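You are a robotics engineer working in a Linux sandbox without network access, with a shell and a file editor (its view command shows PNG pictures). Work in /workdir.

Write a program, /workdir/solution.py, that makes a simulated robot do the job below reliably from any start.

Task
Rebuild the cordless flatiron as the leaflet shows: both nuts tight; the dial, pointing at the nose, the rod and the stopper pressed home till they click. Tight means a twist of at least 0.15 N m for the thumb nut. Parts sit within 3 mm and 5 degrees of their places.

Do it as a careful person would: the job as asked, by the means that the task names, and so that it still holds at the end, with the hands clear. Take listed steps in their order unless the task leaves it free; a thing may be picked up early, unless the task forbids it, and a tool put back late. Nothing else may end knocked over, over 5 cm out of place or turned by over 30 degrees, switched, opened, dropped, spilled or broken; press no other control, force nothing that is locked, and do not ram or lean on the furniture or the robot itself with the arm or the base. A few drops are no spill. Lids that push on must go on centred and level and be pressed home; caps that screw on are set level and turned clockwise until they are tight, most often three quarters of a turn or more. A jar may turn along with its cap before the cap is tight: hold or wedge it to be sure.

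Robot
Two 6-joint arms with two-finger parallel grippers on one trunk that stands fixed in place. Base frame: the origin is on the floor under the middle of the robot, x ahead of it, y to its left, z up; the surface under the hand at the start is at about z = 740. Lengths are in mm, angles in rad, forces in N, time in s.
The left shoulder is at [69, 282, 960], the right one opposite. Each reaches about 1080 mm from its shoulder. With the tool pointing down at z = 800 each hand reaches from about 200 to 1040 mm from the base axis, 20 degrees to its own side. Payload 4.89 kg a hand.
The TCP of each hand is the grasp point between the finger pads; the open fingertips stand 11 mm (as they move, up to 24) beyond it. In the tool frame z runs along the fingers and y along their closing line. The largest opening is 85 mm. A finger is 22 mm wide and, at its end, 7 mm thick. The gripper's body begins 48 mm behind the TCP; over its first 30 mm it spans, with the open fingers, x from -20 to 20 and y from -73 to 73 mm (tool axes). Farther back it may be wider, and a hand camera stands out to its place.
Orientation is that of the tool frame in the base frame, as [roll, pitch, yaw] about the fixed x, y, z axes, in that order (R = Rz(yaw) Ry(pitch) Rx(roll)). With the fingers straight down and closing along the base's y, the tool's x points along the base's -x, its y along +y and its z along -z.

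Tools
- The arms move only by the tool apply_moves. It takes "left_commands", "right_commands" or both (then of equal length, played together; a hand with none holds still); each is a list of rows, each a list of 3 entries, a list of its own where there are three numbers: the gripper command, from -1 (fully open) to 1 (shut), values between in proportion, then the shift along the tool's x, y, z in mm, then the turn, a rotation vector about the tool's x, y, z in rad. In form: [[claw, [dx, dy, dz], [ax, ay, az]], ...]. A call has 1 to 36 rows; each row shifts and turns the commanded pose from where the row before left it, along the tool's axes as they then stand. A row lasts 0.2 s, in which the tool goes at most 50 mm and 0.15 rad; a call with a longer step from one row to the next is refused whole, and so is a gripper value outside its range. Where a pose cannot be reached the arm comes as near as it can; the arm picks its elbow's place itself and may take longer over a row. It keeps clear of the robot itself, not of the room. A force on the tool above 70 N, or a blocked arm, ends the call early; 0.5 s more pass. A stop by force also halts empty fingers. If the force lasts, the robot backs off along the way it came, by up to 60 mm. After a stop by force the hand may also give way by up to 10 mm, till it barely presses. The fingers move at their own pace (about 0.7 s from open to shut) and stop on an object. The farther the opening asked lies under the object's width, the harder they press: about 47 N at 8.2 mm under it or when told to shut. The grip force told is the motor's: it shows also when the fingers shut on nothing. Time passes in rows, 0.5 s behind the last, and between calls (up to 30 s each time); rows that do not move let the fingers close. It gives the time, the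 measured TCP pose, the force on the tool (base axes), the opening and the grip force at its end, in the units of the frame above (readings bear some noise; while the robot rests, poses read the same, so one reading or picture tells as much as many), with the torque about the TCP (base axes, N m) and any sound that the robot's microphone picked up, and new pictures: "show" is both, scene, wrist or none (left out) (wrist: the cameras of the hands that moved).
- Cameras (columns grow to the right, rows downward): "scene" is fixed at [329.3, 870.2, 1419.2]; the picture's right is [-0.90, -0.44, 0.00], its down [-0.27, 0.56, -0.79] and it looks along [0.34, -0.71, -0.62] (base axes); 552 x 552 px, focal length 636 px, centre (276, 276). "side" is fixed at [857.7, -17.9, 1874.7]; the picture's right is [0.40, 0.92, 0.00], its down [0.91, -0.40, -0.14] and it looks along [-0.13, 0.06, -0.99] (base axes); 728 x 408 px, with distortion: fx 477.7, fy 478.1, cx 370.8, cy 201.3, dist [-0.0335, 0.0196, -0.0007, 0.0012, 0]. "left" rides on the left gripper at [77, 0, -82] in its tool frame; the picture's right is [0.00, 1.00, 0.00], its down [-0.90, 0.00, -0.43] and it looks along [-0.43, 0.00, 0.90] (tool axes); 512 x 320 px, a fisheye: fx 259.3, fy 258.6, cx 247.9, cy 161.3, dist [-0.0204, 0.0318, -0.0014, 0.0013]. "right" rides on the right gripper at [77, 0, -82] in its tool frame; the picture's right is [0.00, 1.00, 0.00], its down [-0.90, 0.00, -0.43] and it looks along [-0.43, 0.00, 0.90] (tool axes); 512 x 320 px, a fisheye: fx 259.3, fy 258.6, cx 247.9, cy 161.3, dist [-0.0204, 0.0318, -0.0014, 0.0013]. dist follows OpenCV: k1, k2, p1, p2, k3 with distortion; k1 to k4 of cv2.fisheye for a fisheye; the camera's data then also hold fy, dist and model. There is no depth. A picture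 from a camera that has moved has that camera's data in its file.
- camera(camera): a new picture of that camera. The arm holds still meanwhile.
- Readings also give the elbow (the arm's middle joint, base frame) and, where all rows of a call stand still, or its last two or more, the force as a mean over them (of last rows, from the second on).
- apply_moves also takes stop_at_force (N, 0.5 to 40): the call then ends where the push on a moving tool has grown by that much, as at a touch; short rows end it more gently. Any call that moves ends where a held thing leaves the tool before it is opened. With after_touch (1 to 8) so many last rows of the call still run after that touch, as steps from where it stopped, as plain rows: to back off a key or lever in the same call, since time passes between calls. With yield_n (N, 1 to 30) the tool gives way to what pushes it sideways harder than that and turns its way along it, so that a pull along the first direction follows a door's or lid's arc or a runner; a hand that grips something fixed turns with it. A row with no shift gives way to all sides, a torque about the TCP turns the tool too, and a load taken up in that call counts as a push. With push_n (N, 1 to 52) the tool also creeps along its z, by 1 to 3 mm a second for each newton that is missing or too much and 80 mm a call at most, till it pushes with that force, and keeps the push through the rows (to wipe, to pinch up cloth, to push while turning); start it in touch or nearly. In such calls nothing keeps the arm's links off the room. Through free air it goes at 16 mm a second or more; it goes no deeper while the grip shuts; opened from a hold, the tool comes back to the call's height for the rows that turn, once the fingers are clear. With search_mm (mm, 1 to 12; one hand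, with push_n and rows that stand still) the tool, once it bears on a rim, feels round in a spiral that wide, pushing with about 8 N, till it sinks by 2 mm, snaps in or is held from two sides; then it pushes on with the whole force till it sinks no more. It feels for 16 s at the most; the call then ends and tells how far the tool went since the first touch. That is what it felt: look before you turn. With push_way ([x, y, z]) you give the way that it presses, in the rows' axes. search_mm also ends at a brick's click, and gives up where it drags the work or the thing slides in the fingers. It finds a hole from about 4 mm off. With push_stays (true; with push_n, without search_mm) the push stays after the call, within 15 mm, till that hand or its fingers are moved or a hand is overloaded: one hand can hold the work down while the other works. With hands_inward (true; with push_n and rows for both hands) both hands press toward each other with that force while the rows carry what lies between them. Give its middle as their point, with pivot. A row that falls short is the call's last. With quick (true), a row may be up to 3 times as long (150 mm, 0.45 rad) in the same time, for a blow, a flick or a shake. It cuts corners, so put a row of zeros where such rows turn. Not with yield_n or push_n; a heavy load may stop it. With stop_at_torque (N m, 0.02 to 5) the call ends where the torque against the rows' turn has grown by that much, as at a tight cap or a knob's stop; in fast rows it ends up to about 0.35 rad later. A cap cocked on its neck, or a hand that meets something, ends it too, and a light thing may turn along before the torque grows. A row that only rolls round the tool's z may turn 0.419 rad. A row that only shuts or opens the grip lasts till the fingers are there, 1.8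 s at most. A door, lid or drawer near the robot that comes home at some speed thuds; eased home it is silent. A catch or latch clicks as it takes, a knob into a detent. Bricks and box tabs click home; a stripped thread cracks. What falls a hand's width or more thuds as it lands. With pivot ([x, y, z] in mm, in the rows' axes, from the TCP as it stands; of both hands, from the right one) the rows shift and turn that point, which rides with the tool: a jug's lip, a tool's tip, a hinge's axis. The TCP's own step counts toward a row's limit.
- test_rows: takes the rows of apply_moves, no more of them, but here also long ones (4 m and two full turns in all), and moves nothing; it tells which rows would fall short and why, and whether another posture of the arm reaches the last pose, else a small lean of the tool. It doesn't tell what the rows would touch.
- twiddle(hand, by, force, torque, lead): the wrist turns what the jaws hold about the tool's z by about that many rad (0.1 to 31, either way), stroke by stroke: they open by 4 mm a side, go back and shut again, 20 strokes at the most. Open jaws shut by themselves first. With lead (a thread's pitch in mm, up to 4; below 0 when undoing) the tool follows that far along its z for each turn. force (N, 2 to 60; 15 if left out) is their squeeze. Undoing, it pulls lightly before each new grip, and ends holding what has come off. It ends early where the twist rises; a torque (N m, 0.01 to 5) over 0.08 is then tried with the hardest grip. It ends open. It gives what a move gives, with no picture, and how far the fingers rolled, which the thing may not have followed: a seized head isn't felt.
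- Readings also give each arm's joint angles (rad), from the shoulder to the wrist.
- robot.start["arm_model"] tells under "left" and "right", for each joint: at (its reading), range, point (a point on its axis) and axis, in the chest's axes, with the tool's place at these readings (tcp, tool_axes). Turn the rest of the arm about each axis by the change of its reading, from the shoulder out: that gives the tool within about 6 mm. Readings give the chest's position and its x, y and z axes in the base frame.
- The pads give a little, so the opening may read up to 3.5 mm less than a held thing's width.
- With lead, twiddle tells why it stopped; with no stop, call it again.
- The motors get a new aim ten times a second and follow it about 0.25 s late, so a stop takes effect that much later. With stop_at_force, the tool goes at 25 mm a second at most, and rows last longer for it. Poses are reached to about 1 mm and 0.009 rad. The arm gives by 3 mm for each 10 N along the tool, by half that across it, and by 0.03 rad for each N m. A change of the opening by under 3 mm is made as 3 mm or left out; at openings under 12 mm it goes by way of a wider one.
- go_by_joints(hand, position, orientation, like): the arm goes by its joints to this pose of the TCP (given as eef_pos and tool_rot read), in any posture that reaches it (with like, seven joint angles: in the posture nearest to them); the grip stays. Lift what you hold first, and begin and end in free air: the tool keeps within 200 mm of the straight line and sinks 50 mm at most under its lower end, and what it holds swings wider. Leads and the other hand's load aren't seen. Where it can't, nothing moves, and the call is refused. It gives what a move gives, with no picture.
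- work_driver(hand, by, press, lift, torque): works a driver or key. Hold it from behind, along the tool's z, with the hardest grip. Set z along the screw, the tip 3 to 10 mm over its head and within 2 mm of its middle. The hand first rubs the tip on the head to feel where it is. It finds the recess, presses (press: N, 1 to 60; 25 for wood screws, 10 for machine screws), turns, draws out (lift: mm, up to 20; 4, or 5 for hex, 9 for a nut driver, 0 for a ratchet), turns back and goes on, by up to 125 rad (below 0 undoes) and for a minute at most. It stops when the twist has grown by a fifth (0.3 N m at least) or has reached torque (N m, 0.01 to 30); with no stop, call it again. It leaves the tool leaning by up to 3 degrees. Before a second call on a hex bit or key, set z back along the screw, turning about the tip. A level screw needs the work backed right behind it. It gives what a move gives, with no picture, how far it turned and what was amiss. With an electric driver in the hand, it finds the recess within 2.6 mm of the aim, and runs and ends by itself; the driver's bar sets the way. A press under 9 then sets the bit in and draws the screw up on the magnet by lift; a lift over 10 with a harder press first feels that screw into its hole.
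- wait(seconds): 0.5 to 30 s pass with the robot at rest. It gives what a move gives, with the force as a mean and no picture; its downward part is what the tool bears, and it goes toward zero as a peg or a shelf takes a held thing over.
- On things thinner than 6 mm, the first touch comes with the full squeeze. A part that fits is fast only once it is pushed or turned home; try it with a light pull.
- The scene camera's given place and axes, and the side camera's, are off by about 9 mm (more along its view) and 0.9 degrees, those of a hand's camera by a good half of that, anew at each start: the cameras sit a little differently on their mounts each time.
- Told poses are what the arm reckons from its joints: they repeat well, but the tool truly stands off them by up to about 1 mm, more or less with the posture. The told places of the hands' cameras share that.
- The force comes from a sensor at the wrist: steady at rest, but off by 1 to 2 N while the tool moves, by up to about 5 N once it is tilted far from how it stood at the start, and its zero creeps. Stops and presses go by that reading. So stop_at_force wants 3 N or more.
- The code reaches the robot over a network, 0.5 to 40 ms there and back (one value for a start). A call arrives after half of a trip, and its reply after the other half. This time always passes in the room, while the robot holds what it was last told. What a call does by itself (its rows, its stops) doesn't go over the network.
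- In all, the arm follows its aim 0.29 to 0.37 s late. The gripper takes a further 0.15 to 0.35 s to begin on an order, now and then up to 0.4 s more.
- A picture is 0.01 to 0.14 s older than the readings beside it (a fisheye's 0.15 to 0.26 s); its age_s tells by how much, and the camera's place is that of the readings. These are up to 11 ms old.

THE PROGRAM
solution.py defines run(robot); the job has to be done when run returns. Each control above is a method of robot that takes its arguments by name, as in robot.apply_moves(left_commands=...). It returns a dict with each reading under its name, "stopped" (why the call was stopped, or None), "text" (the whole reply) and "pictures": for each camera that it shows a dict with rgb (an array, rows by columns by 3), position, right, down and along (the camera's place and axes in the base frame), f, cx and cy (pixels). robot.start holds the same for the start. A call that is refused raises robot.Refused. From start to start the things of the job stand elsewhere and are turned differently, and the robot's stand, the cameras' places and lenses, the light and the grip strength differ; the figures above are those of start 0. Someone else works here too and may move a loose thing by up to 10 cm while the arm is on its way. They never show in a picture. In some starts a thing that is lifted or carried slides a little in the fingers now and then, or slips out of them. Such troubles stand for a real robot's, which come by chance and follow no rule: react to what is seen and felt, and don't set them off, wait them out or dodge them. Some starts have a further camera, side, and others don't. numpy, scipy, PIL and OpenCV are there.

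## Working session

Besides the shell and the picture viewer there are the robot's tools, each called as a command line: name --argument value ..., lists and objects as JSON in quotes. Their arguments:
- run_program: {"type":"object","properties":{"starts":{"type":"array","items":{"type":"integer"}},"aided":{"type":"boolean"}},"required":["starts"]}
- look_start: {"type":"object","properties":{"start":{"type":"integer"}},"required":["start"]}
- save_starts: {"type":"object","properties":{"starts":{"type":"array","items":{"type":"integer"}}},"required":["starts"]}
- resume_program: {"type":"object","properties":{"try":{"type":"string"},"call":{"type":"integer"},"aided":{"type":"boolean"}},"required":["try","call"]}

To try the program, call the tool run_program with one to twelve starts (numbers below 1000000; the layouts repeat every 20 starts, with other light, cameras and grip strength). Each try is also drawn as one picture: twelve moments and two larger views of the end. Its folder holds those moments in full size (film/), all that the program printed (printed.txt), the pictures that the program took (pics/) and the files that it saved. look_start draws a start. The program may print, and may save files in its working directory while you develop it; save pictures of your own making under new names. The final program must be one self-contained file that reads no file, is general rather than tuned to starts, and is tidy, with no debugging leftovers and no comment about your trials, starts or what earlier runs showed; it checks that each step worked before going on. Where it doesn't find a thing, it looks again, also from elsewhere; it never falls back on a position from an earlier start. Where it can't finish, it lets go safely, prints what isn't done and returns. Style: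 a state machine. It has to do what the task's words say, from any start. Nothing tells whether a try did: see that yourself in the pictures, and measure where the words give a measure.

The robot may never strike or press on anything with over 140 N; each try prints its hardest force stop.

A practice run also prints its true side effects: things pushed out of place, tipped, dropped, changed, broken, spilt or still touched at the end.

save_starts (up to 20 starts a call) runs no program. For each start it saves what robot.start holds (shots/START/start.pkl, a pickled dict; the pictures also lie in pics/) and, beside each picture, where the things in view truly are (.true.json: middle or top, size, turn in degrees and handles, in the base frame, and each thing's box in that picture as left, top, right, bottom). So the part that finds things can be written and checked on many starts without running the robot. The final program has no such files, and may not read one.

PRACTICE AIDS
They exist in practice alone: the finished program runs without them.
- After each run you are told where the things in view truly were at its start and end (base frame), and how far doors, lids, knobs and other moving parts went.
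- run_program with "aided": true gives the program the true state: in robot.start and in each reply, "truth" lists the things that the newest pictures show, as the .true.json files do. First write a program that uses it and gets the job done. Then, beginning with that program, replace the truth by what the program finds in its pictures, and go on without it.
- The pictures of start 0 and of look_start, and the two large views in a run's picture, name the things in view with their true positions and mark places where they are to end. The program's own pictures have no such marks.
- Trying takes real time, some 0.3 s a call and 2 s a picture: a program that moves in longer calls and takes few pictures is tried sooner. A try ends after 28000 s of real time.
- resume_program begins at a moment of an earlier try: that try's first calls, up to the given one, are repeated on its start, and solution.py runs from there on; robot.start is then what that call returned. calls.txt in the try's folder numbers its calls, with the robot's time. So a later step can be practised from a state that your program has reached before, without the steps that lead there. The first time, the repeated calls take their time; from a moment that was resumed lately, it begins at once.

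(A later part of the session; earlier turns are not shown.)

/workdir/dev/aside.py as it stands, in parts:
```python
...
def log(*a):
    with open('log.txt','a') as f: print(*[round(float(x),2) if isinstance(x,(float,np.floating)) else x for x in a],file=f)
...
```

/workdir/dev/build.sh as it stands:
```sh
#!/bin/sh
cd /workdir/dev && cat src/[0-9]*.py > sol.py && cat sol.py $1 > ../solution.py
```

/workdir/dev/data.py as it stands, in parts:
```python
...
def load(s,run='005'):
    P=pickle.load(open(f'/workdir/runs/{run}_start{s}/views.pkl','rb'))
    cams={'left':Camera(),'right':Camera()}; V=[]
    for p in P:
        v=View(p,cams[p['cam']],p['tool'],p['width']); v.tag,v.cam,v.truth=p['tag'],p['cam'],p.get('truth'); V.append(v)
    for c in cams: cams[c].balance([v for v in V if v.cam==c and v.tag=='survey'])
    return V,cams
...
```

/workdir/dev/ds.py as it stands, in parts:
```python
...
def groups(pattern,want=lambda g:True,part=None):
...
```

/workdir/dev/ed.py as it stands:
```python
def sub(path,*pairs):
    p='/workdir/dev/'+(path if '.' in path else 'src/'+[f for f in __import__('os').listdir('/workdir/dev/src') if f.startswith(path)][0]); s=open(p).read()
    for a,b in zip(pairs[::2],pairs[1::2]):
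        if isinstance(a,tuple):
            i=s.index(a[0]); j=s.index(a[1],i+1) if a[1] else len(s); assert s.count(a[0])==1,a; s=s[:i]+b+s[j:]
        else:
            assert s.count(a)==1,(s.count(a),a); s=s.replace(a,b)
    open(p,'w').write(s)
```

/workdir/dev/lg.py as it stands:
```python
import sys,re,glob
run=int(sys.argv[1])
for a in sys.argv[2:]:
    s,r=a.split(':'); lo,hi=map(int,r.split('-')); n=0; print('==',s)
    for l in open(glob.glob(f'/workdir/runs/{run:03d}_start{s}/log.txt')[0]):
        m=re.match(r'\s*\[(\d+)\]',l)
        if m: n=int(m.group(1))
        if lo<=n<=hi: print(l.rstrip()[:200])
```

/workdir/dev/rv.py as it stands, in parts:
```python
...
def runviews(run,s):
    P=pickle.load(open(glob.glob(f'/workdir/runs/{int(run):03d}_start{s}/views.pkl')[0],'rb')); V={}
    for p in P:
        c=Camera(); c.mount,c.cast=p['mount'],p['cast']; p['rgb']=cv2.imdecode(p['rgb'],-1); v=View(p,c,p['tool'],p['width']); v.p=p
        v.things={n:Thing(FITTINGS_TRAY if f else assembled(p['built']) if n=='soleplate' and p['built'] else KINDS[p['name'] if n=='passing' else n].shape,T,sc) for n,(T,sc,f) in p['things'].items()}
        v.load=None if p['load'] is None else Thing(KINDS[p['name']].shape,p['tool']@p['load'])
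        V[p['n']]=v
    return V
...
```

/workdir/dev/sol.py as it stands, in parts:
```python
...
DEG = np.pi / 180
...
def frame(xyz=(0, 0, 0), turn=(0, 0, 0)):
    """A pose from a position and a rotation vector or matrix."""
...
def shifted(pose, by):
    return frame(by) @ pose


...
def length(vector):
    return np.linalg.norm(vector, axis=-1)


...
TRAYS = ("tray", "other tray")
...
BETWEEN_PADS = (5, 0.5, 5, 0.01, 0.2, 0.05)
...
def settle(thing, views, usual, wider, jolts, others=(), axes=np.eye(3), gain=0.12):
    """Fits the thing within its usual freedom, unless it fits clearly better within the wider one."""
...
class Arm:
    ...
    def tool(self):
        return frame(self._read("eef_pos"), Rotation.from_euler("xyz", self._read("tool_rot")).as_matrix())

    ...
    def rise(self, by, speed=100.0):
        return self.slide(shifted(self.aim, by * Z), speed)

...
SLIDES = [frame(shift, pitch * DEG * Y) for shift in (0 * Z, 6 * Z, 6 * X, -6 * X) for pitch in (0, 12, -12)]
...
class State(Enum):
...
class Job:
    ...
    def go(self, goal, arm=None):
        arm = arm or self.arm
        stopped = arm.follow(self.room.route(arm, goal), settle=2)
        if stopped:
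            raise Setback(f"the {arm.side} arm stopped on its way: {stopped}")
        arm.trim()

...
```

run_program --starts '[520,524,525,529,533,536,537,542]' --aided true

```text
start 520: the program ran to its end; ended at 1216 s after 568 calls; force stops 0; side effects: none; picture: runs/018_start520/film.png
truly, at the start (base frame, mm): soleplate middle [755.0, 92.0, 795.0], turned -172.0 degrees; steam gasket middle [698.0, -230.0, 751.0], turned 9.0 degrees; iron skirt middle [782.0, 363.0, 759.0], turned 16.0 degrees; water tank middle [687.0, 455.0, 773.0], turned 16.0 degrees; heel block middle [660.0, 545.0, 767.0], turned -43.0 degrees; iron handle middle [891.0, -202.0, 754.0], turned -78.0 degrees; thermostat dial middle [750.0, -166.0, 752.0], turned -78.0 degrees; thumb nut middle [665.0, -84.0, 748.0], turned 87.0 degrees; thumb nut middle [828.0, -216.0, 754.0], turned -78.0 degrees; anti-scale rod middle [739.0, -276.0, 754.0], turned 40.0 degrees; filler stopper middle [681.0, -274.0, 757.0], turned 168.0 degrees; fittings tray middle [793.0, -223.0, 753.0], turned -78.0 degrees; housing tray middle [768.0, 411.0, 745.0], turned -74.0 degrees
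truly, at the end (base frame, mm): soleplate middle [589.0, 56.0, 795.0], turned -4.0 degrees; steam gasket middle [570.0, 58.0, 755.0], turned 8.0 degrees; iron skirt middle [591.0, 56.0, 763.0], turned -4.0 degrees; water tank middle [539.0, 59.0, 797.0], turned -4.0 degrees; heel block middle [688.0, 50.0, 797.0], turned -4.0 degrees; iron handle middle [615.0, 55.0, 833.0], turned -3.0 degrees; thermostat dial middle [628.0, 54.0, 777.0], turned -3.0 degrees; thumb nut middle [688.0, 50.0, 849.0], turned -54.0 degrees; thumb nut middle [541.0, 59.0, 849.0], turned -101.0 degrees; anti-scale rod middle [570.0, 57.0, 831.0], turned 168.0 degrees; filler stopper middle [510.0, 62.0, 801.0], turned 95.0 degrees
The iron is rebuilt: both nuts are tight; the dial, the stopper and the rod have clicked.

start 524: the program ran to its end; ended at 1151 s after 517 calls; force stops 0; side effects: none; picture: runs/018_start524/film.png
truly, at the start (base frame, mm): soleplate middle [713.0, 103.0, 795.0], turned 12.0 degrees; steam gasket middle [635.0, -391.0, 745.0], turned 92.0 degrees; iron skirt middle [732.0, 311.0, 759.0], turned 7.0 degrees; water tank middle [652.0, 418.0, 773.0], turned 7.0 degrees; heel block middle [729.0, 451.0, 773.0], turned -28.0 degrees; iron handle middle [884.0, -237.0, 754.0], turned -78.0 degrees; thermostat dial middle [764.0, -254.0, 752.0], turned -92.0 degrees; thumb nut middle [728.0, -127.0, 748.0], turned -150.0 degrees; thumb nut middle [796.0, -158.0, 754.0], turned 164.0 degrees; anti-scale rod middle [828.0, -285.0, 754.0], turned -121.0 degrees; filler stopper middle [664.0, -336.0, 757.0], turned -120.0 degrees; housing tray middle [725.0, 361.0, 745.0], turned -83.0 degrees; fittings tray middle [786.0, -257.0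, 753.0], turned -78.0 degrees
truly, at the end (base frame, mm): soleplate middle [601.0, -3.0, 795.0], turned 0.0 degrees; steam gasket middle [580.0, -3.0, 755.0], turned 87.0 degrees; iron skirt middle [602.0, -3.0, 763.0], turned 0.0 degrees; water tank middle [551.0, -3.0, 797.0], turned -1.0 degrees; heel block middle [700.0, -3.0, 797.0], turned 0.0 degrees; iron handle middle [627.0, -3.0, 833.0], turned 0.0 degrees; thermostat dial middle [640.0, -3.0, 777.0], turned 0.0 degrees; thumb nut middle [700.0, -3.0, 849.0], turned -171.0 degrees; thumb nut middle [553.0, -3.0, 849.0], turned 123.0 degrees; anti-scale rod middle [581.0, -3.0, 831.0], turned 174.0 degrees; filler stopper middle [521.0, -3.0, 801.0], turned -65.0 degrees
The iron is rebuilt: both nuts are tight; the dial, the stopper and the rod have clicked.

start 525: the program ran to its end; ended at 1267 s after 597 calls; force stops 0; side effects: none; picture: runs/018_start525/film.png
truly, at the start (base frame, mm): soleplate middle [727.0, -50.0, 795.0], turned 113.0 degrees; steam gasket middle [646.0, -369.0, 751.0], turned -3.0 degrees; iron skirt middle [765.0, 220.0, 759.0], turned -179.0 degrees; water tank middle [672.0, 432.0, 767.0], turned -14.0 degrees; heel block middle [790.0, 326.0, 773.0], turned 50.0 degrees; iron handle middle [874.0, -351.0, 754.0], turned -82.0 degrees; thermostat dial middle [724.0, -387.0, 752.0], turned 21.0 degrees; thumb nut middle [714.0, -274.0, 754.0], turned 37.0 degrees; thumb nut middle [802.0, -394.0, 754.0], turned 72.0 degrees; anti-scale rod middle [808.0, -468.0, 754.0], turned 143.0 degrees; filler stopper middle [665.0, -417.0, 755.0], turned 84.0 degrees; housing tray middle [769.0, 246.0, 745.0], turned -90.0 degrees; fittings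 tray middle [775.0, -365.0, 753.0], turned -82.0 degrees
truly, at the end (base frame, mm): soleplate middle [603.0, -7.0, 795.0], turned 0.0 degrees; steam gasket middle [583.0, -7.0, 755.0], turned 16.0 degrees; iron skirt middle [604.0, -7.0, 763.0], turned -1.0 degrees; water tank middle [552.0, -7.0, 797.0], turned -1.0 degrees; heel block middle [702.0, -8.0, 797.0], turned -1.0 degrees; iron handle middle [629.0, -7.0, 833.0], turned 0.0 degrees; thermostat dial middle [642.0, -8.0, 777.0], turned 1.0 degrees; thumb nut middle [702.0, -8.0, 849.0], turned 55.0 degrees; thumb nut middle [555.0, -7.0, 849.0], turned 75.0 degrees; anti-scale rod middle [583.0, -7.0, 831.0], turned 149.0 degrees; filler stopper middle [523.0, -7.0, 801.0], turned -18.0 degrees
The iron is rebuilt: both nuts are tight; the dial, the stopper and the rod have clicked.

start 529: the program ran to its end; ended at 1265 s after 677 calls; force stops 1, the hardest at 75 N; side effects: none; picture: runs/018_start529/film.png
truly, at the start (base frame, mm): soleplate middle [653.0, 18.0, 795.0], turned 145.0 degrees; steam gasket middle [561.0, -358.0, 751.0], turned 170.0 degrees; iron skirt middle [694.0, 261.0, 759.0], turned 12.0 degrees; water tank middle [729.0, 406.0, 773.0], turned -168.0 degrees; heel block middle [567.0, 455.0, 767.0], turned 12.0 degrees; iron handle middle [776.0, -311.0, 754.0], turned -78.0 degrees; thermostat dial middle [623.0, -267.0, 752.0], turned 5.0 degrees; thumb nut middle [678.0, -316.0, 754.0], turned -109.0 degrees; thumb nut middle [631.0, -338.0, 754.0], turned -174.0 degrees; anti-scale rod middle [710.0, -435.0, 756.0], turned 94.0 degrees; filler stopper middle [580.0, -387.0, 755.0], turned -156.0 degrees; housing tray middle [683.0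, 310.0, 745.0], turned -78.0 degrees; fittings tray middle [678.0, -332.0, 753.0], turned -78.0 degrees
truly, at the end (base frame, mm): soleplate middle [683.0, 241.0, 806.0], turned -127.0 degrees; steam gasket middle [694.0, 257.0, 766.0], turned 68.0 degrees; iron skirt middle [682.0, 239.0, 774.0], turned -126.0 degrees; water tank middle [709.0, 278.0, 817.0], turned 30.0 degrees; heel block middle [625.0, 161.0, 808.0], turned -126.0 degrees; iron handle middle [776.0, -311.0, 754.0], turned -78.0 degrees; thermostat dial middle [660.0, 209.0, 788.0], turned -126.0 degrees; thumb nut middle [678.0, -316.0, 754.0], turned -109.0 degrees; thumb nut middle [631.0, -338.0, 754.0], turned -174.0 degrees; anti-scale rod middle [710.0, -435.0, 756.0], turned 98.0 degrees; filler stopper middle [579.0, -384.0, 755.0], turned 123.0 degrees; fittings tray middle [678.0, -332.0, 753.0], turned -78.0 degrees
Not done: tank, handle, front nut, rear nut, stopper, rod (the tank does not show on the iron).

start 533: the program ran to its end; ended at 1319 s after 627 calls; force stops 0; side effects: none; picture: runs/018_start533/film.png
truly, at the start (base frame, mm): soleplate middle [831.0, 56.0, 795.0], turned 82.0 degrees; steam gasket middle [659.0, -268.0, 751.0], turned -123.0 degrees; iron skirt middle [797.0, 319.0, 759.0], turned 12.0 degrees; water tank middle [708.0, 418.0, 773.0], turned 12.0 degrees; heel block middle [782.0, 459.0, 773.0], turned -166.0 degrees; iron handle middle [873.0, -230.0, 754.0], turned -75.0 degrees; thermostat dial middle [730.0, -199.0, 752.0], turned -75.0 degrees; thumb nut middle [714.0, -268.0, 754.0], turned 113.0 degrees; thumb nut middle [807.0, -388.0, 748.0], turned 12.0 degrees; anti-scale rod middle [821.0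, -316.0, 754.0], turned -89.0 degrees; filler stopper middle [695.0, -383.0, 755.0], turned -116.0 degrees; fittings tray middle [776.0, -255.0, 753.0], turned -75.0 degrees; housing tray middle [785.0, 368.0, 745.0], turned -78.0 degrees
truly, at the end (base frame, mm): soleplate middle [603.0, 2.0, 795.0], turned 1.0 degrees; steam gasket middle [584.0, 2.0, 755.0], turned -90.0 degrees; iron skirt middle [604.0, 3.0, 763.0], turned 1.0 degrees; water tank middle [553.0, 2.0, 797.0], turned 1.0 degrees; heel block middle [703.0, 4.0, 797.0], turned -179.0 degrees; iron handle middle [629.0, 3.0, 833.0], turned 1.0 degrees; thermostat dial middle [642.0, 3.0, 777.0], turned 2.0 degrees; thumb nut middle [555.0, 1.0, 849.0], turned 19.0 degrees; thumb nut middle [702.0, 4.0, 849.0], turned -56.0 degrees; anti-scale rod middle [584.0, 2.0, 831.0], turned -172.0 degrees; filler stopper middle [524.0, 1.0, 801.0], turned 155.0 degrees
The iron is rebuilt: both nuts are tight; the dial, the stopper and the rod have clicked.

start 536: the program ran to its end; ended at 1165 s after 525 calls; force stops 0; side effects: none; picture: runs/018_start536/film.png
truly, at the start (base frame, mm): soleplate middle [756.0, 102.0, 795.0], turned -2.0 degrees; steam gasket middle [710.0, -285.0, 751.0], turned -58.0 degrees; iron skirt middle [839.0, 319.0, 759.0], turned 13.0 degrees; water tank middle [748.0, 416.0, 773.0], turned 13.0 degrees; heel block middle [845.0, 441.0, 773.0], turned 77.0 degrees; iron handle middle [931.0, -229.0, 754.0], turned -81.0 degrees; thermostat dial middle [792.0, -185.0, 752.0], turned -81.0 degrees; thumb nut middle [828.0, -264.0, 754.0], turned -70.0 degrees; thumb nut middle [830.0, -145.0, 754.0], turned -120.0 degrees; anti-scale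 rod middle [773.0, -256.0, 754.0], turned -46.0 degrees; filler stopper middle [761.0, -291.0, 755.0], turned 36.0 degrees; housing tray middle [827.0, 367.0, 745.0], turned -77.0 degrees
truly, at the end (base frame, mm): soleplate middle [599.0, -2.0, 795.0], turned -2.0 degrees; steam gasket middle [579.0, -2.0, 755.0], turned -27.0 degrees; iron skirt middle [601.0, -2.0, 763.0], turned -2.0 degrees; water tank middle [549.0, -1.0, 797.0], turned -2.0 degrees; heel block middle [698.0, -5.0, 797.0], turned -2.0 degrees; iron handle middle [625.0, -3.0, 833.0], turned -1.0 degrees; thermostat dial middle [638.0, -3.0, 777.0], turned -1.0 degrees; thumb nut middle [551.0, -1.0, 849.0], turned -138.0 degrees; thumb nut middle [698.0, -5.0, 849.0], turned -151.0 degrees; anti-scale rod middle [580.0, -2.0, 831.0], turned 169.0 degrees; filler stopper middle [520.0, 1.0, 801.0], turned -172.0 degrees
The iron is rebuilt: both nuts are tight; the dial, the stopper and the rod have clicked.

start 537: the program ran to its end; ended at 1446 s after 756 calls; force stops 0; side effects: none; picture: runs/018_start537/film.png
truly, at the start (base frame, mm): soleplate middle [645.0, 42.0, 795.0], turned 133.0 degrees; steam gasket middle [566.0, -232.0, 751.0], turned -83.0 degrees; iron skirt middle [714.0, 311.0, 759.0], turned 12.0 degrees; water tank middle [625.0, 410.0, 773.0], turned 12.0 degrees; heel block middle [572.0, 493.0, 767.0], turned -132.0 degrees; iron handle middle [774.0, -276.0, 754.0], turned -83.0 degrees; thermostat dial middle [637.0, -228.0, 752.0], turned -83.0 degrees; thumb nut middle [596.0, -293.0, 754.0], turned 34.0 degrees; thumb nut middle [628.0, -317.0, 754.0], turned -136.0 degrees; anti-scale rod middle [705.0, -347.0, 754.0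], turned -38.0 degrees; filler stopper middle [588.0, -322.0, 755.0], turned 88.0 degrees; fittings tray middle [675.0, -288.0, 753.0], turned -83.0 degrees; housing tray middle [703.0, 360.0, 745.0], turned -78.0 degrees
truly, at the end (base frame, mm): soleplate middle [604.0, 1.0, 795.0], turned 0.0 degrees; steam gasket middle [584.0, 0.0, 755.0], turned -58.0 degrees; iron skirt middle [606.0, 1.0, 763.0], turned 0.0 degrees; water tank middle [554.0, 1.0, 797.0], turned 0.0 degrees; heel block middle [704.0, 1.0, 797.0], turned -179.0 degrees; iron handle middle [630.0, 1.0, 833.0], turned 0.0 degrees; thermostat dial middle [643.0, 1.0, 777.0], turned 0.0 degrees; thumb nut middle [703.0, 1.0, 849.0], turned -97.0 degrees; thumb nut middle [556.0, 1.0, 849.0], turned -133.0 degrees; anti-scale rod middle [585.0, 0.0, 831.0], turned -171.0 degrees; filler stopper middle [525.0, 1.0, 801.0], turned -22.0 degrees; fittings tray middle [675.0, -288.0, 753.0], turned -83.0 degrees; housing tray middle [703.0, 360.0, 745.0], turned -78.0 degrees
The iron is rebuilt: both nuts are tight; the dial, the stopper and the rod have clicked.

start 542: the program ran to its end; ended at 1159 s after 536 calls; force stops 0; side effects: none; picture: runs/018_start542/film.png
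truly, at the start (base frame, mm): soleplate middle [589.0, -43.0, 795.0], turned -173.0 degrees; steam gasket middle [529.0, -492.0, 751.0], turned 54.0 degrees; iron skirt middle [639.0, 218.0, 759.0], turned 13.0 degrees; water tank middle [548.0, 315.0, 773.0], turned 13.0 degrees; heel block middle [575.0, 446.0, 767.0], turned 76.0 degrees; iron handle middle [730.0, -339.0, 754.0], turned -78.0 degrees; thermostat dial middle [566.0, -284.0, 752.0], turned -165.0 degrees; thumb nut middle [579.0, -329.0, 754.0], turned 15.0 degrees; thumb nut middle [671.0, -429.0, 754.0], turned -72.0 degrees; anti-scale rod middle [556.0, -488.0, 756.0], turned 70.0 degrees; filler stopper middle [503.0, -408.0, 755.0], turned -77.0 degrees; fittings tray middle [632.0, -360.0, 753.0], turned -78.0 degrees; housing tray middle [626.0, 267.0, 745.0], turned -77.0 degrees; leaflet middle [885.0, -44.0, 873.0], turned -90.0 degrees
truly, at the end (base frame, mm): soleplate middle [588.0, -17.0, 795.0], turned -1.0 degrees; steam gasket middle [568.0, -17.0, 755.0], turned 122.0 degrees; iron skirt middle [589.0, -17.0, 763.0], turned -1.0 degrees; water tank middle [538.0, -16.0, 797.0], turned 0.0 degrees; heel block middle [687.0, -18.0, 797.0], turned 0.0 degrees; iron handle middle [614.0, -17.0, 833.0], turned -1.0 degrees; thermostat dial middle [627.0, -17.0, 777.0], turned 0.0 degrees; thumb nut middle [687.0, -18.0, 849.0], turned -71.0 degrees; thumb nut middle [540.0, -16.0, 849.0], turned -69.0 degrees; anti-scale rod middle [569.0, -17.0, 831.0], turned 158.0 degrees; filler stopper middle [509.0, -16.0, 801.0], turned 170.0 degrees; fittings tray middle [632.0, -360.0, 753.0], turned -78.0 degrees; housing tray middle [626.0, 267.0, 745.0], turned -77.0 degrees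; pink napkin middle [355.0, 681.0, 760.0], its own corners [[352.0, 669.0, 740.0], [341.0, 628.0, 741.0], [415.0, 624.0, 741.0], [378.0, 756.0, 741.0]], 20% lying open; yellow napkin middle [545.0, 638.0, 754.0], its own corners [[605.0, 729.0, 752.0], [556.0, 674.0, 741.0], [474.0, 528.0, 742.0], [518.0, 703.0, 741.0]], 29% lying open
The iron is rebuilt: both nuts are tight; the dial, the stopper and the rod have clicked.
```

```bash
cd /workdir/dev; sh build.sh; python sm.py 18 | grep -v -E "stage|search \[|heard: thud" | cut -c1-100 | sed -E 's/ twiddle.*//' | awk '/^==/{n=0} n++<16'
```

```text
== start520 [566] t=1211 cpu=89 FINISH  r
   [71] PLAN gasket r: (turn to) rod
   [206] PLAN heel block l: (turn to) tank
   [220] SET_DOWN tank l: the left arm stopped on its way: the held thing left the tool
   [224] FIND tank l: (missing)
   [257] FIND tank l: (missing)
   [433] GRIP stopper r: the stopper has moved
== start524 [515] t=1146 cpu=54 FINISH  r
   [75] PLAN gasket r: (turn to) stopper
   [203] PLAN heel block l: (turn to) tank
== start525 [595] t=1262 cpu=65 FINISH  r
   [76] PLAN gasket r: (turn to) stopper
   [80] PLAN stopper r: (turn to) gasket
   [94] MOUNT gasket r: the right arm stopped on its way: the held thing left the tool
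   [98] FIND gasket r: (missing)
   [225] PLAN heel block l: (turn to) tank
   [256] MOUNT heel block l: the heel block has slid in the fingers
== start529 [676] t=1262 cpu=269 FINISH tank l
   [73] PLAN gasket r: (turn to) stopper
   [77] PLAN stopper r: (turn to) gasket
   [88] MOUNT gasket r: the right arm stopped on its way: the held thing left the tool
   [94] FIND gasket r: (missing)
   [211] PLAN heel block l: (turn to) tank
   [276] MOUNT tank l: the left arm stopped on its way: the held thing left the tool
   [282] FIND tank l: (missing)
== start533 [625] t=1314 cpu=63 FINISH  r
   [76] PLAN gasket r: (turn to) front nut
   [80] GRIP front nut r: the fingers did not close on the front nut
   [113] GRIP gasket r: the gasket did not come up
   [125] FIND gasket r: (missing)
   [245] PLAN heel block l: (turn to) tank
== start536 [523] t=1161 cpu=57 FINISH  r
   [73] PLAN gasket r: (turn to) stopper
   [199] PLAN heel block l: (turn to) tank
== start537 [754] t=1441 cpu=90 FINISH  r
   [76] PLAN gasket r: (turn to) dial
   [130] GRIP skirt l: the skirt did not come up
   [143] FIND skirt l: (missing)
   [159] MOUNT skirt l: the left arm stopped on its way: the held thing left the tool
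   [163] FIND skirt l: (missing)
   [198] MOUNT skirt l: the skirt has slid in the fingers
   [218] MOUNT skirt l: the skirt has slid in the fingers
== start542 [534] t=1155 cpu=57 FINISH  r
   [76] PLAN gasket r: (turn to) rod
   [206] PLAN heel block l: (turn to) tank
```

```bash
cd /workdir/dev; python lg.py 18 529:276-420 | grep -E "^\[|SETBACK|found|iron|seated|plan|stopped" | grep -v RECOVER | sed -E 's/ t=[0-9]+ cpu=[0-9]+//' | cut -c1-165 | head -60
```

```text
[276] MOUNT tank l
    [279]  z 908.6 F [ 0.1  0.3 -0.7] w 43.2 g 0.2 stopped in row 4: the held thing left the tool
  SETBACK mount the left arm stopped on its way: stopped in row 4 (left hand): the held thing left the tool; the commanded pose is now the measured one
[282] FIND tank l
  SETBACK find (missing)
[282] SEARCH tank l
[286] FIND tank l
  found [556.9 162.5 779.8] yaw 2.67 tilt 0.21 score 0.72 err [-0.1 -0.5  1.8] true yaw 3.0 tilt 0
[290] PLAN tank l
  plan MOUNT pitch 0 cost 0.0 yaw 2.67 lee 0
[290] GRIP tank l
[299] MOUNT tank l
  iron [550.9   0.7 740. ] 2.11 0.7 err [-0.1 -0.6  0. ] true yaw 3.0 tilt 0
  iron [551.    0.5 740. ] 2.12 0.71 err [-0.  -0.7  0. ] true yaw 3.0 tilt 0
    [308] {'stop_at_force': 9} z 840.3 F [0.  0.6 1.4] w 43.9 g 43.9 stopped in row 11:
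  SETBACK mount the tank did not go down into its place
[312] MOUNT tank l
    [313]  z 828.7 F [ 0.1 -2.6  0.8] w 43.9 g 5.5 stopped in row 7: the held thing left the tool
  SETBACK mount the left arm stopped on its way: stopped in row 7 (left hand): the held thing left the tool; the commanded pose is now the measured one
[313] SET_DOWN tank l
    [314]  z 828.6 F [-3.1 -1.3  6.4] w 44.9 g 16.9 stops so far: 1, the hardest at 75 N | stopped in row 6: the force on the tool passed its limit at 75 N (the read
  SETBACK set_down the left arm stopped on its way: stopped in row 6 (left hand): the force on the tool passed its limit at 75 N (the readings are from after the sto
    [315] {'stop_at_force': 4} z 828.8 F [-1.8  2.1  2.4] w 43.9 g 17.8 stops so far: 1, the hardest at 75 N | stopped in row 1:
[319] FIND tank l
  found [444.1 247.9 773.5] yaw 0.3 tilt 175.07 score 0.47 err [  0.1   0.9 -32.5] true yaw 1.0 tilt 2
[323] PLAN tank l
  plan SET_DOWN pitch 135 cost 3.7 yaw -177.66 lee 0
[323] GRIP tank l
  SETBACK grip the tank has moved
[326] FIND tank l
  SETBACK find (missing)
[330] SEARCH tank l
[334] FIND tank l
  found [444.8 246.2 779.3] yaw 0.03 tilt 179.23 score 0.5 err [  0.8  -0.8 -26.7] true yaw 1.0 tilt 2
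[338] PLAN tank l
  plan SET_DOWN pitch -135 cost 3.7 yaw 0.09 lee 0
[338] GRIP tank l
[348] SET_DOWN tank l
    [350] {'stop_at_force': 5} z 802.1 F [-0.4  0.4  0.2] w 52.1 g 45.5 stops so far: 1, the hardest at 75 N | stopped in row 7:
[354] FIND tank l
  SETBACK find (missing)
[358] SEARCH tank l
[366] FIND tank l
  SETBACK find (missing)
[370] SEARCH tank l
[374] FIND tank l
  SETBACK find (missing)
[378] SEARCH tank l
[382] FIND tank l
  SETBACK find (missing)
[386] SEARCH tank l
[396] FIND tank l
  SETBACK find (missing)
[400] SEARCH tank l
[405] FIND tank r
  SETBACK find (missing)
[410] SEARCH tank l
[419] FIND tank r
```

```bash
cd /workdir/dev; python lg.py 18 529:290-318 | sed -E 's/ t=[0-9]+ cpu=[0-9]+//' | cut -c1-260; python rv.py 18 529:288-306,320-323
```

```text
== 529
[290] PLAN tank l
  plan MOUNT pitch 0 cost 0.0 yaw 2.67 lee 0
[290] GRIP tank l
    [293]  z 852.4 F [ 0.3  0.3 -0.7] w 70.0 g 0.1
    [297] {'stop_at_force': 7} z 790.6 F [ 0.5  0.3 -0.2] w 70.0 g 0.0
    [298]  z 790.6 F [0.3 0.5 0. ] w 52.1 g 38.4
[299] MOUNT tank l
  load [ 1.1 -0.3 -0.8] r [-0.5  1.2 -0.3] 0.31 err [  0.6  -1.  -31. ] true yaw 4.0 tilt 0
  load [ 1.1 -0.3 -0.8] r [-0.5  1.2 -0.3] 0.31 err [  0.4  -0.7 -30.4] true yaw 4.0 tilt 0
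  iron [550.9   0.7 740. ] 2.11 0.7 err [-0.1 -0.6  0. ] true yaw 3.0 tilt 0
  load [ 2.4  0.  -1.9] r [-0.4  1.9  0.5] 0.36 err [  0.4  -0.7 -33.1] true yaw 2.0 tilt 0
  iron [551.    0.5 740. ] 2.12 0.71 err [-0.  -0.7  0. ] true yaw 3.0 tilt 0
    [307] {'stop_at_force': 9} z 879.9 F [-2.4 -0.7 -0.5] w 43.9 g 43.4
    [308] {'stop_at_force': 9} z 840.3 F [0.  0.6 1.4] w 43.9 g 43.9 stopped in row 11:
    [309] {'push_n': 7} z 840.3 F [-1.4  1.9  8.6] w 43.9 g 43.5
    [310] {'push_n': 12, 'search_mm': 4} z 839.5 F [ 0.4 -1.   7.4] w 43.9 g 43.7 the left tool went since the first touch: [-0.3, 0.0, -0.7]
    [311] {'push_n': 7} z 839.5 F [ 0.7 -0.3  7.3] w 43.9 g 44.1
  SETBACK mount the tank did not go down into its place
[311] RECOVER tank l
[312] MOUNT tank l
    [313]  z 828.7 F [ 0.1 -2.6  0.8] w 43.9 g 5.5 stopped in row 7: the held thing left the tool
  SETBACK mount the left arm stopped on its way: stopped in row 7 (left hand): the held thing left the tool; the commanded pose is now the measured one
[313] RECOVER tank l
[313] SET_DOWN tank l
    [314]  z 828.6 F [-3.1 -1.3  6.4] w 44.9 g 16.9 stops so far: 1, the hardest at 75 N | stopped in row 6: the force on the tool passed its limit at 75 N (the readings are from after the stop)
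  SETBACK set_down the left arm stopped on its way: stopped in row 6 (left hand): the force on the tool passed its limit at 75 N (the readings are from after the stop); the commanded pose is now the m
[314] RECOVER tank l
    [315] {'stop_at_force': 4} z 828.8 F [-1.8  2.1  2.4] w 43.9 g 17.8 stops so far: 1, the hardest at 75 N | stopped in row 1:
    [316] {'push_n': 3} z 828.8 F [-2.1  3.5  3.6] w 43.9 g 17.7 stops so far: 1, the hardest at 75 N
    [317]  z 828.8 F [ 0.   0.4 -0.1] w 71.0 g 0.1 stops so far: 1, the hardest at 75 N
    [318]  z 898.2 F [ 0.3  0.5 -0.8] w 71.0 g 0.1 stops so far: 1, the hardest at 75 N
```

View /workdir/m.png

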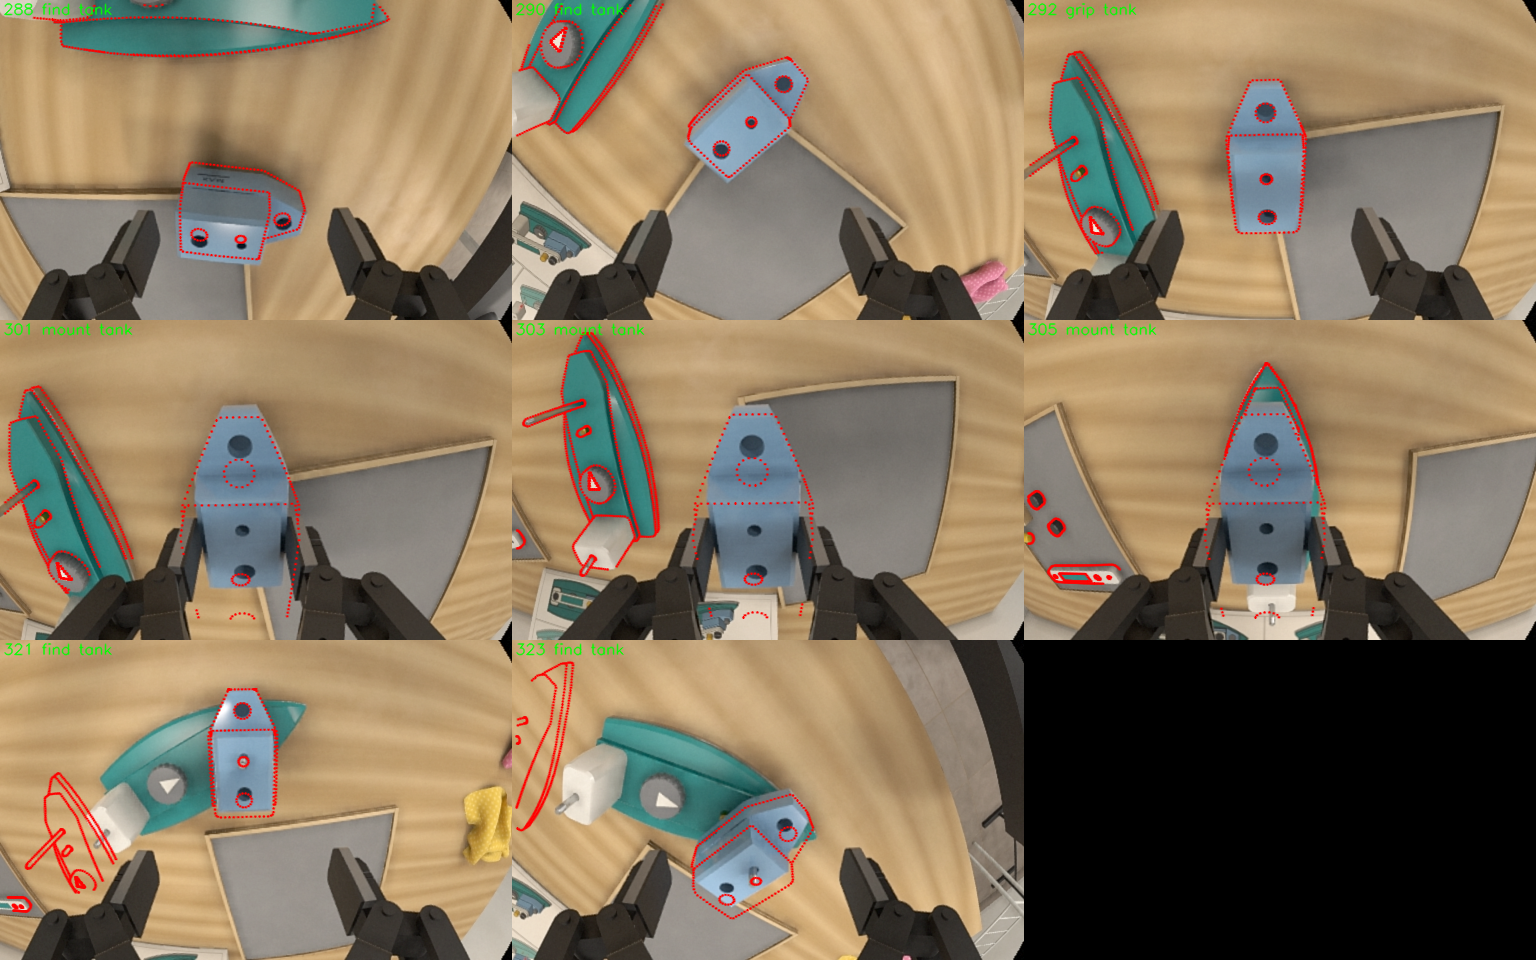

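```bash
cd /workdir/dev; cat > k5.py <<'E'
from rv import *
import re,collections
TN={'soleplate':'soleplate','skirt':'iron skirt','tank':'water tank','heel block':'heel block','handle':'iron handle','dial':'thermostat dial','gasket':'steam gasket','front nut':'thumb nut','rear nut':'thumb nut','rod':'anti-scale rod','stopper':'filler stopper'}
S=collections.defaultdict(list); W=collections.defaultdict(list)
for f in sorted(glob.glob('../runs/01[1-8]*/log.txt')):
    name=None
    for l in open(f):
        m=re.match(r'\[(\d+)\] t=\S+ cpu=\S+ \w+ (.*) [lr]$',l)
        if m: n,name=m.groups()
        m=re.match(r'  load \[(.*?)\] r \[(.*?)\] (\S+) err \[(.*?)\]',l)
        if m:
            e=np.array(m[4].split(),float); S[name].append(float(m[3]))
            if length(e)>3.5 or float(m[3])<0.42: print(f[8:20],n,name,m[3],e,m[1])
    for p in pickle.load(open(f.replace('log.txt','views.pkl'),'rb')):
        if p['load'] is not None: W[p['name']].append(p['width'])
for k in S: print(k,len(S[k]),np.percentile(S[k],[0,2,10,50]).round(2).tolist(),np.percentile(W[k],[0,2,50,98,100]).round(1).tolist())
E
python k5.py | tail -42
```

```text
013_start419 83 gasket 0.57 [ 1.8  0.  -3.5] 2.3 0.1 0. 
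013_start419 83 gasket 0.57 [ 2.4  0.2 -3.2] 2.3 0.1 0. 
017_start519 83 gasket 0.69 [ 2.6 -0.3 -2.7] 0.7 0.4 0. 
018_start529 299 tank 0.31 [  0.6  -1.  -31. ]  1.1 -0.3 -0.8
018_start529 299 tank 0.31 [  0.4  -0.7 -30.4]  1.1 -0.3 -0.8
018_start529 299 tank 0.36 [  0.4  -0.7 -33.1]  2.4  0.  -1.9
gasket 176 [0.57, 0.64, 0.7, 0.79] [19.5, 19.5, 20.2, 20.8, 21.6]
skirt 180 [0.68, 0.71, 0.72, 0.77] [53.9, 53.9, 54.0, 54.1, 54.1]
dial 178 [0.7, 0.72, 0.73, 0.77] [40.3, 40.3, 41.9, 42.2, 42.2]
heel block 168 [0.62, 0.63, 0.65, 0.7] [31.4, 31.5, 50.0, 50.2, 50.2]
tank 176 [0.31, 0.63, 0.68, 0.74] [43.9, 51.8, 52.0, 52.2, 52.2]
handle 165 [0.78, 0.79, 0.8, 0.84] [29.9, 29.9, 30.0, 30.1, 30.4]
front nut 166 [0.8, 0.81, 0.83, 0.88] [23.0, 23.0, 23.6, 24.1, 24.1]
rear nut 185 [0.77, 0.8, 0.82, 0.87] [23.0, 23.0, 23.7, 24.1, 24.1]
rod 163 [0.69, 0.73, 0.75, 0.8] [17.5, 17.5, 17.6, 17.9, 18.0]
stopper 129 [0.6, 0.61, 0.66, 0.72] [16.3, 16.4, 16.8, 17.6, 17.8]
```

```bash
cd /workdir/dev; python - <<'E'
from ed import sub
sub('70','''SLIDES = [frame(shift, pitch * DEG * Y) for shift in (0 * Z, 6 * Z, 6 * X, -6 * X) for pitch in (0, 12, -12)]
''','''SLIDES = ([frame(shift, pitch * DEG * Y) for shift in (0 * Z, 6 * Z, 6 * X, -6 * X) for pitch in (0, 12, -12)]
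          + [frame(drop * Z) for drop in range(12, 37, 6)])
LONGEST_SLIDE = 40.0
''','        if held.score < 0.3:','        if held.score < 0.48:',
'''        self.go(shifted(tool, 22 * Z))
''','''        self.go(shifted(tool, LONGEST_SLIDE * Z))
''',
'''        if arm.load:
            return State.MOUNT if''','''        if arm.load:
            arm.rise(LONGEST_SLIDE)
            return State.MOUNT if''')
E
sh build.sh; cat > k6.py <<'E'
from rv import *
V=runviews(18,529)
for n in (301,303,305):
    v=V[n]; others=[t for k,t in v.things.items() if k not in TRAYS]
    h=settle(v.load,[v],BETWEEN_PADS,BETWEEN_PADS,SLIDES,others,v.tool[:3,:3]); print(n,round(h.score,2),h.centre-[t for t in v.p['truth'] if t['name']=='water tank'][0]['centre'])
E
python k6.py; python sm.py 18 | grep -v -E "stage|search \[|heard: thud" | cut -c1-100 | sed -n '/start537/,/start542/p' | tail -n +8; python lg.py 18 533:80-88 | cut -c1-160;  python lg.py 18 520:224-275 | grep -E "found|plan|SETB" | cut -c1-140
```

```text
301 0.8 [-0.84 -0.87  0.8 ]
303 0.79 [-0.55 -0.56  0.01]
305 0.77 [-0.36 -0.63  0.66]
   [218] MOUNT skirt l: the skirt has slid in the fingers
== start542 [534] t=1155 cpu=57 FINISH  r twiddle 17.8 15.7 4.38T 17.9 15.7 4.93T
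== 533
[80] t=133 cpu=22 PLAN front nut r
  plan SET_DOWN pitch 0 cost 0.0 yaw 0.0 lee 0
[80] t=133 cpu=22 GRIP front nut r
    [83]  z 807.0 F [-0.3  0.2  0.3] w 41.2 g 0.0
    [88] {'stop_at_force': 7} z 773.3 F [-0.2  0.2  0.6] w 41.2 g 0.1
  SETBACK find (missing)
  found [659.7 545.2 767.5] yaw -43.37 tilt 0.0 score 0.79 err [-0.3  0.2  0.5] true yaw -43.0 tilt 0
  plan MOUNT pitch 0 cost 0.0 yaw -43.37 lee 0
  SETBACK find (missing)
  found [726.4 326.5 773.5] yaw 82.07 tilt 0.0 score 0.73 err [0.4 0.5 0.5] true yaw 82.0 tilt 0
  plan MOUNT pitch 0 cost 0.0 yaw 82.07 lee 0
```

```bash
cd /workdir/dev; sh build.sh; rm -rf src_019; cp -r src src_019; python -m py_compile ../solution.py; rm -rf ../__pycache__; awk 'length>120' ../solution.py | wc -l; tail -3 ../solution.py; md5sum ../solution.py
```

```text
0

def run(robot):
    Job(robot).run()
7148b108e09d06bacf536d7872932a85  ../solution.py
```

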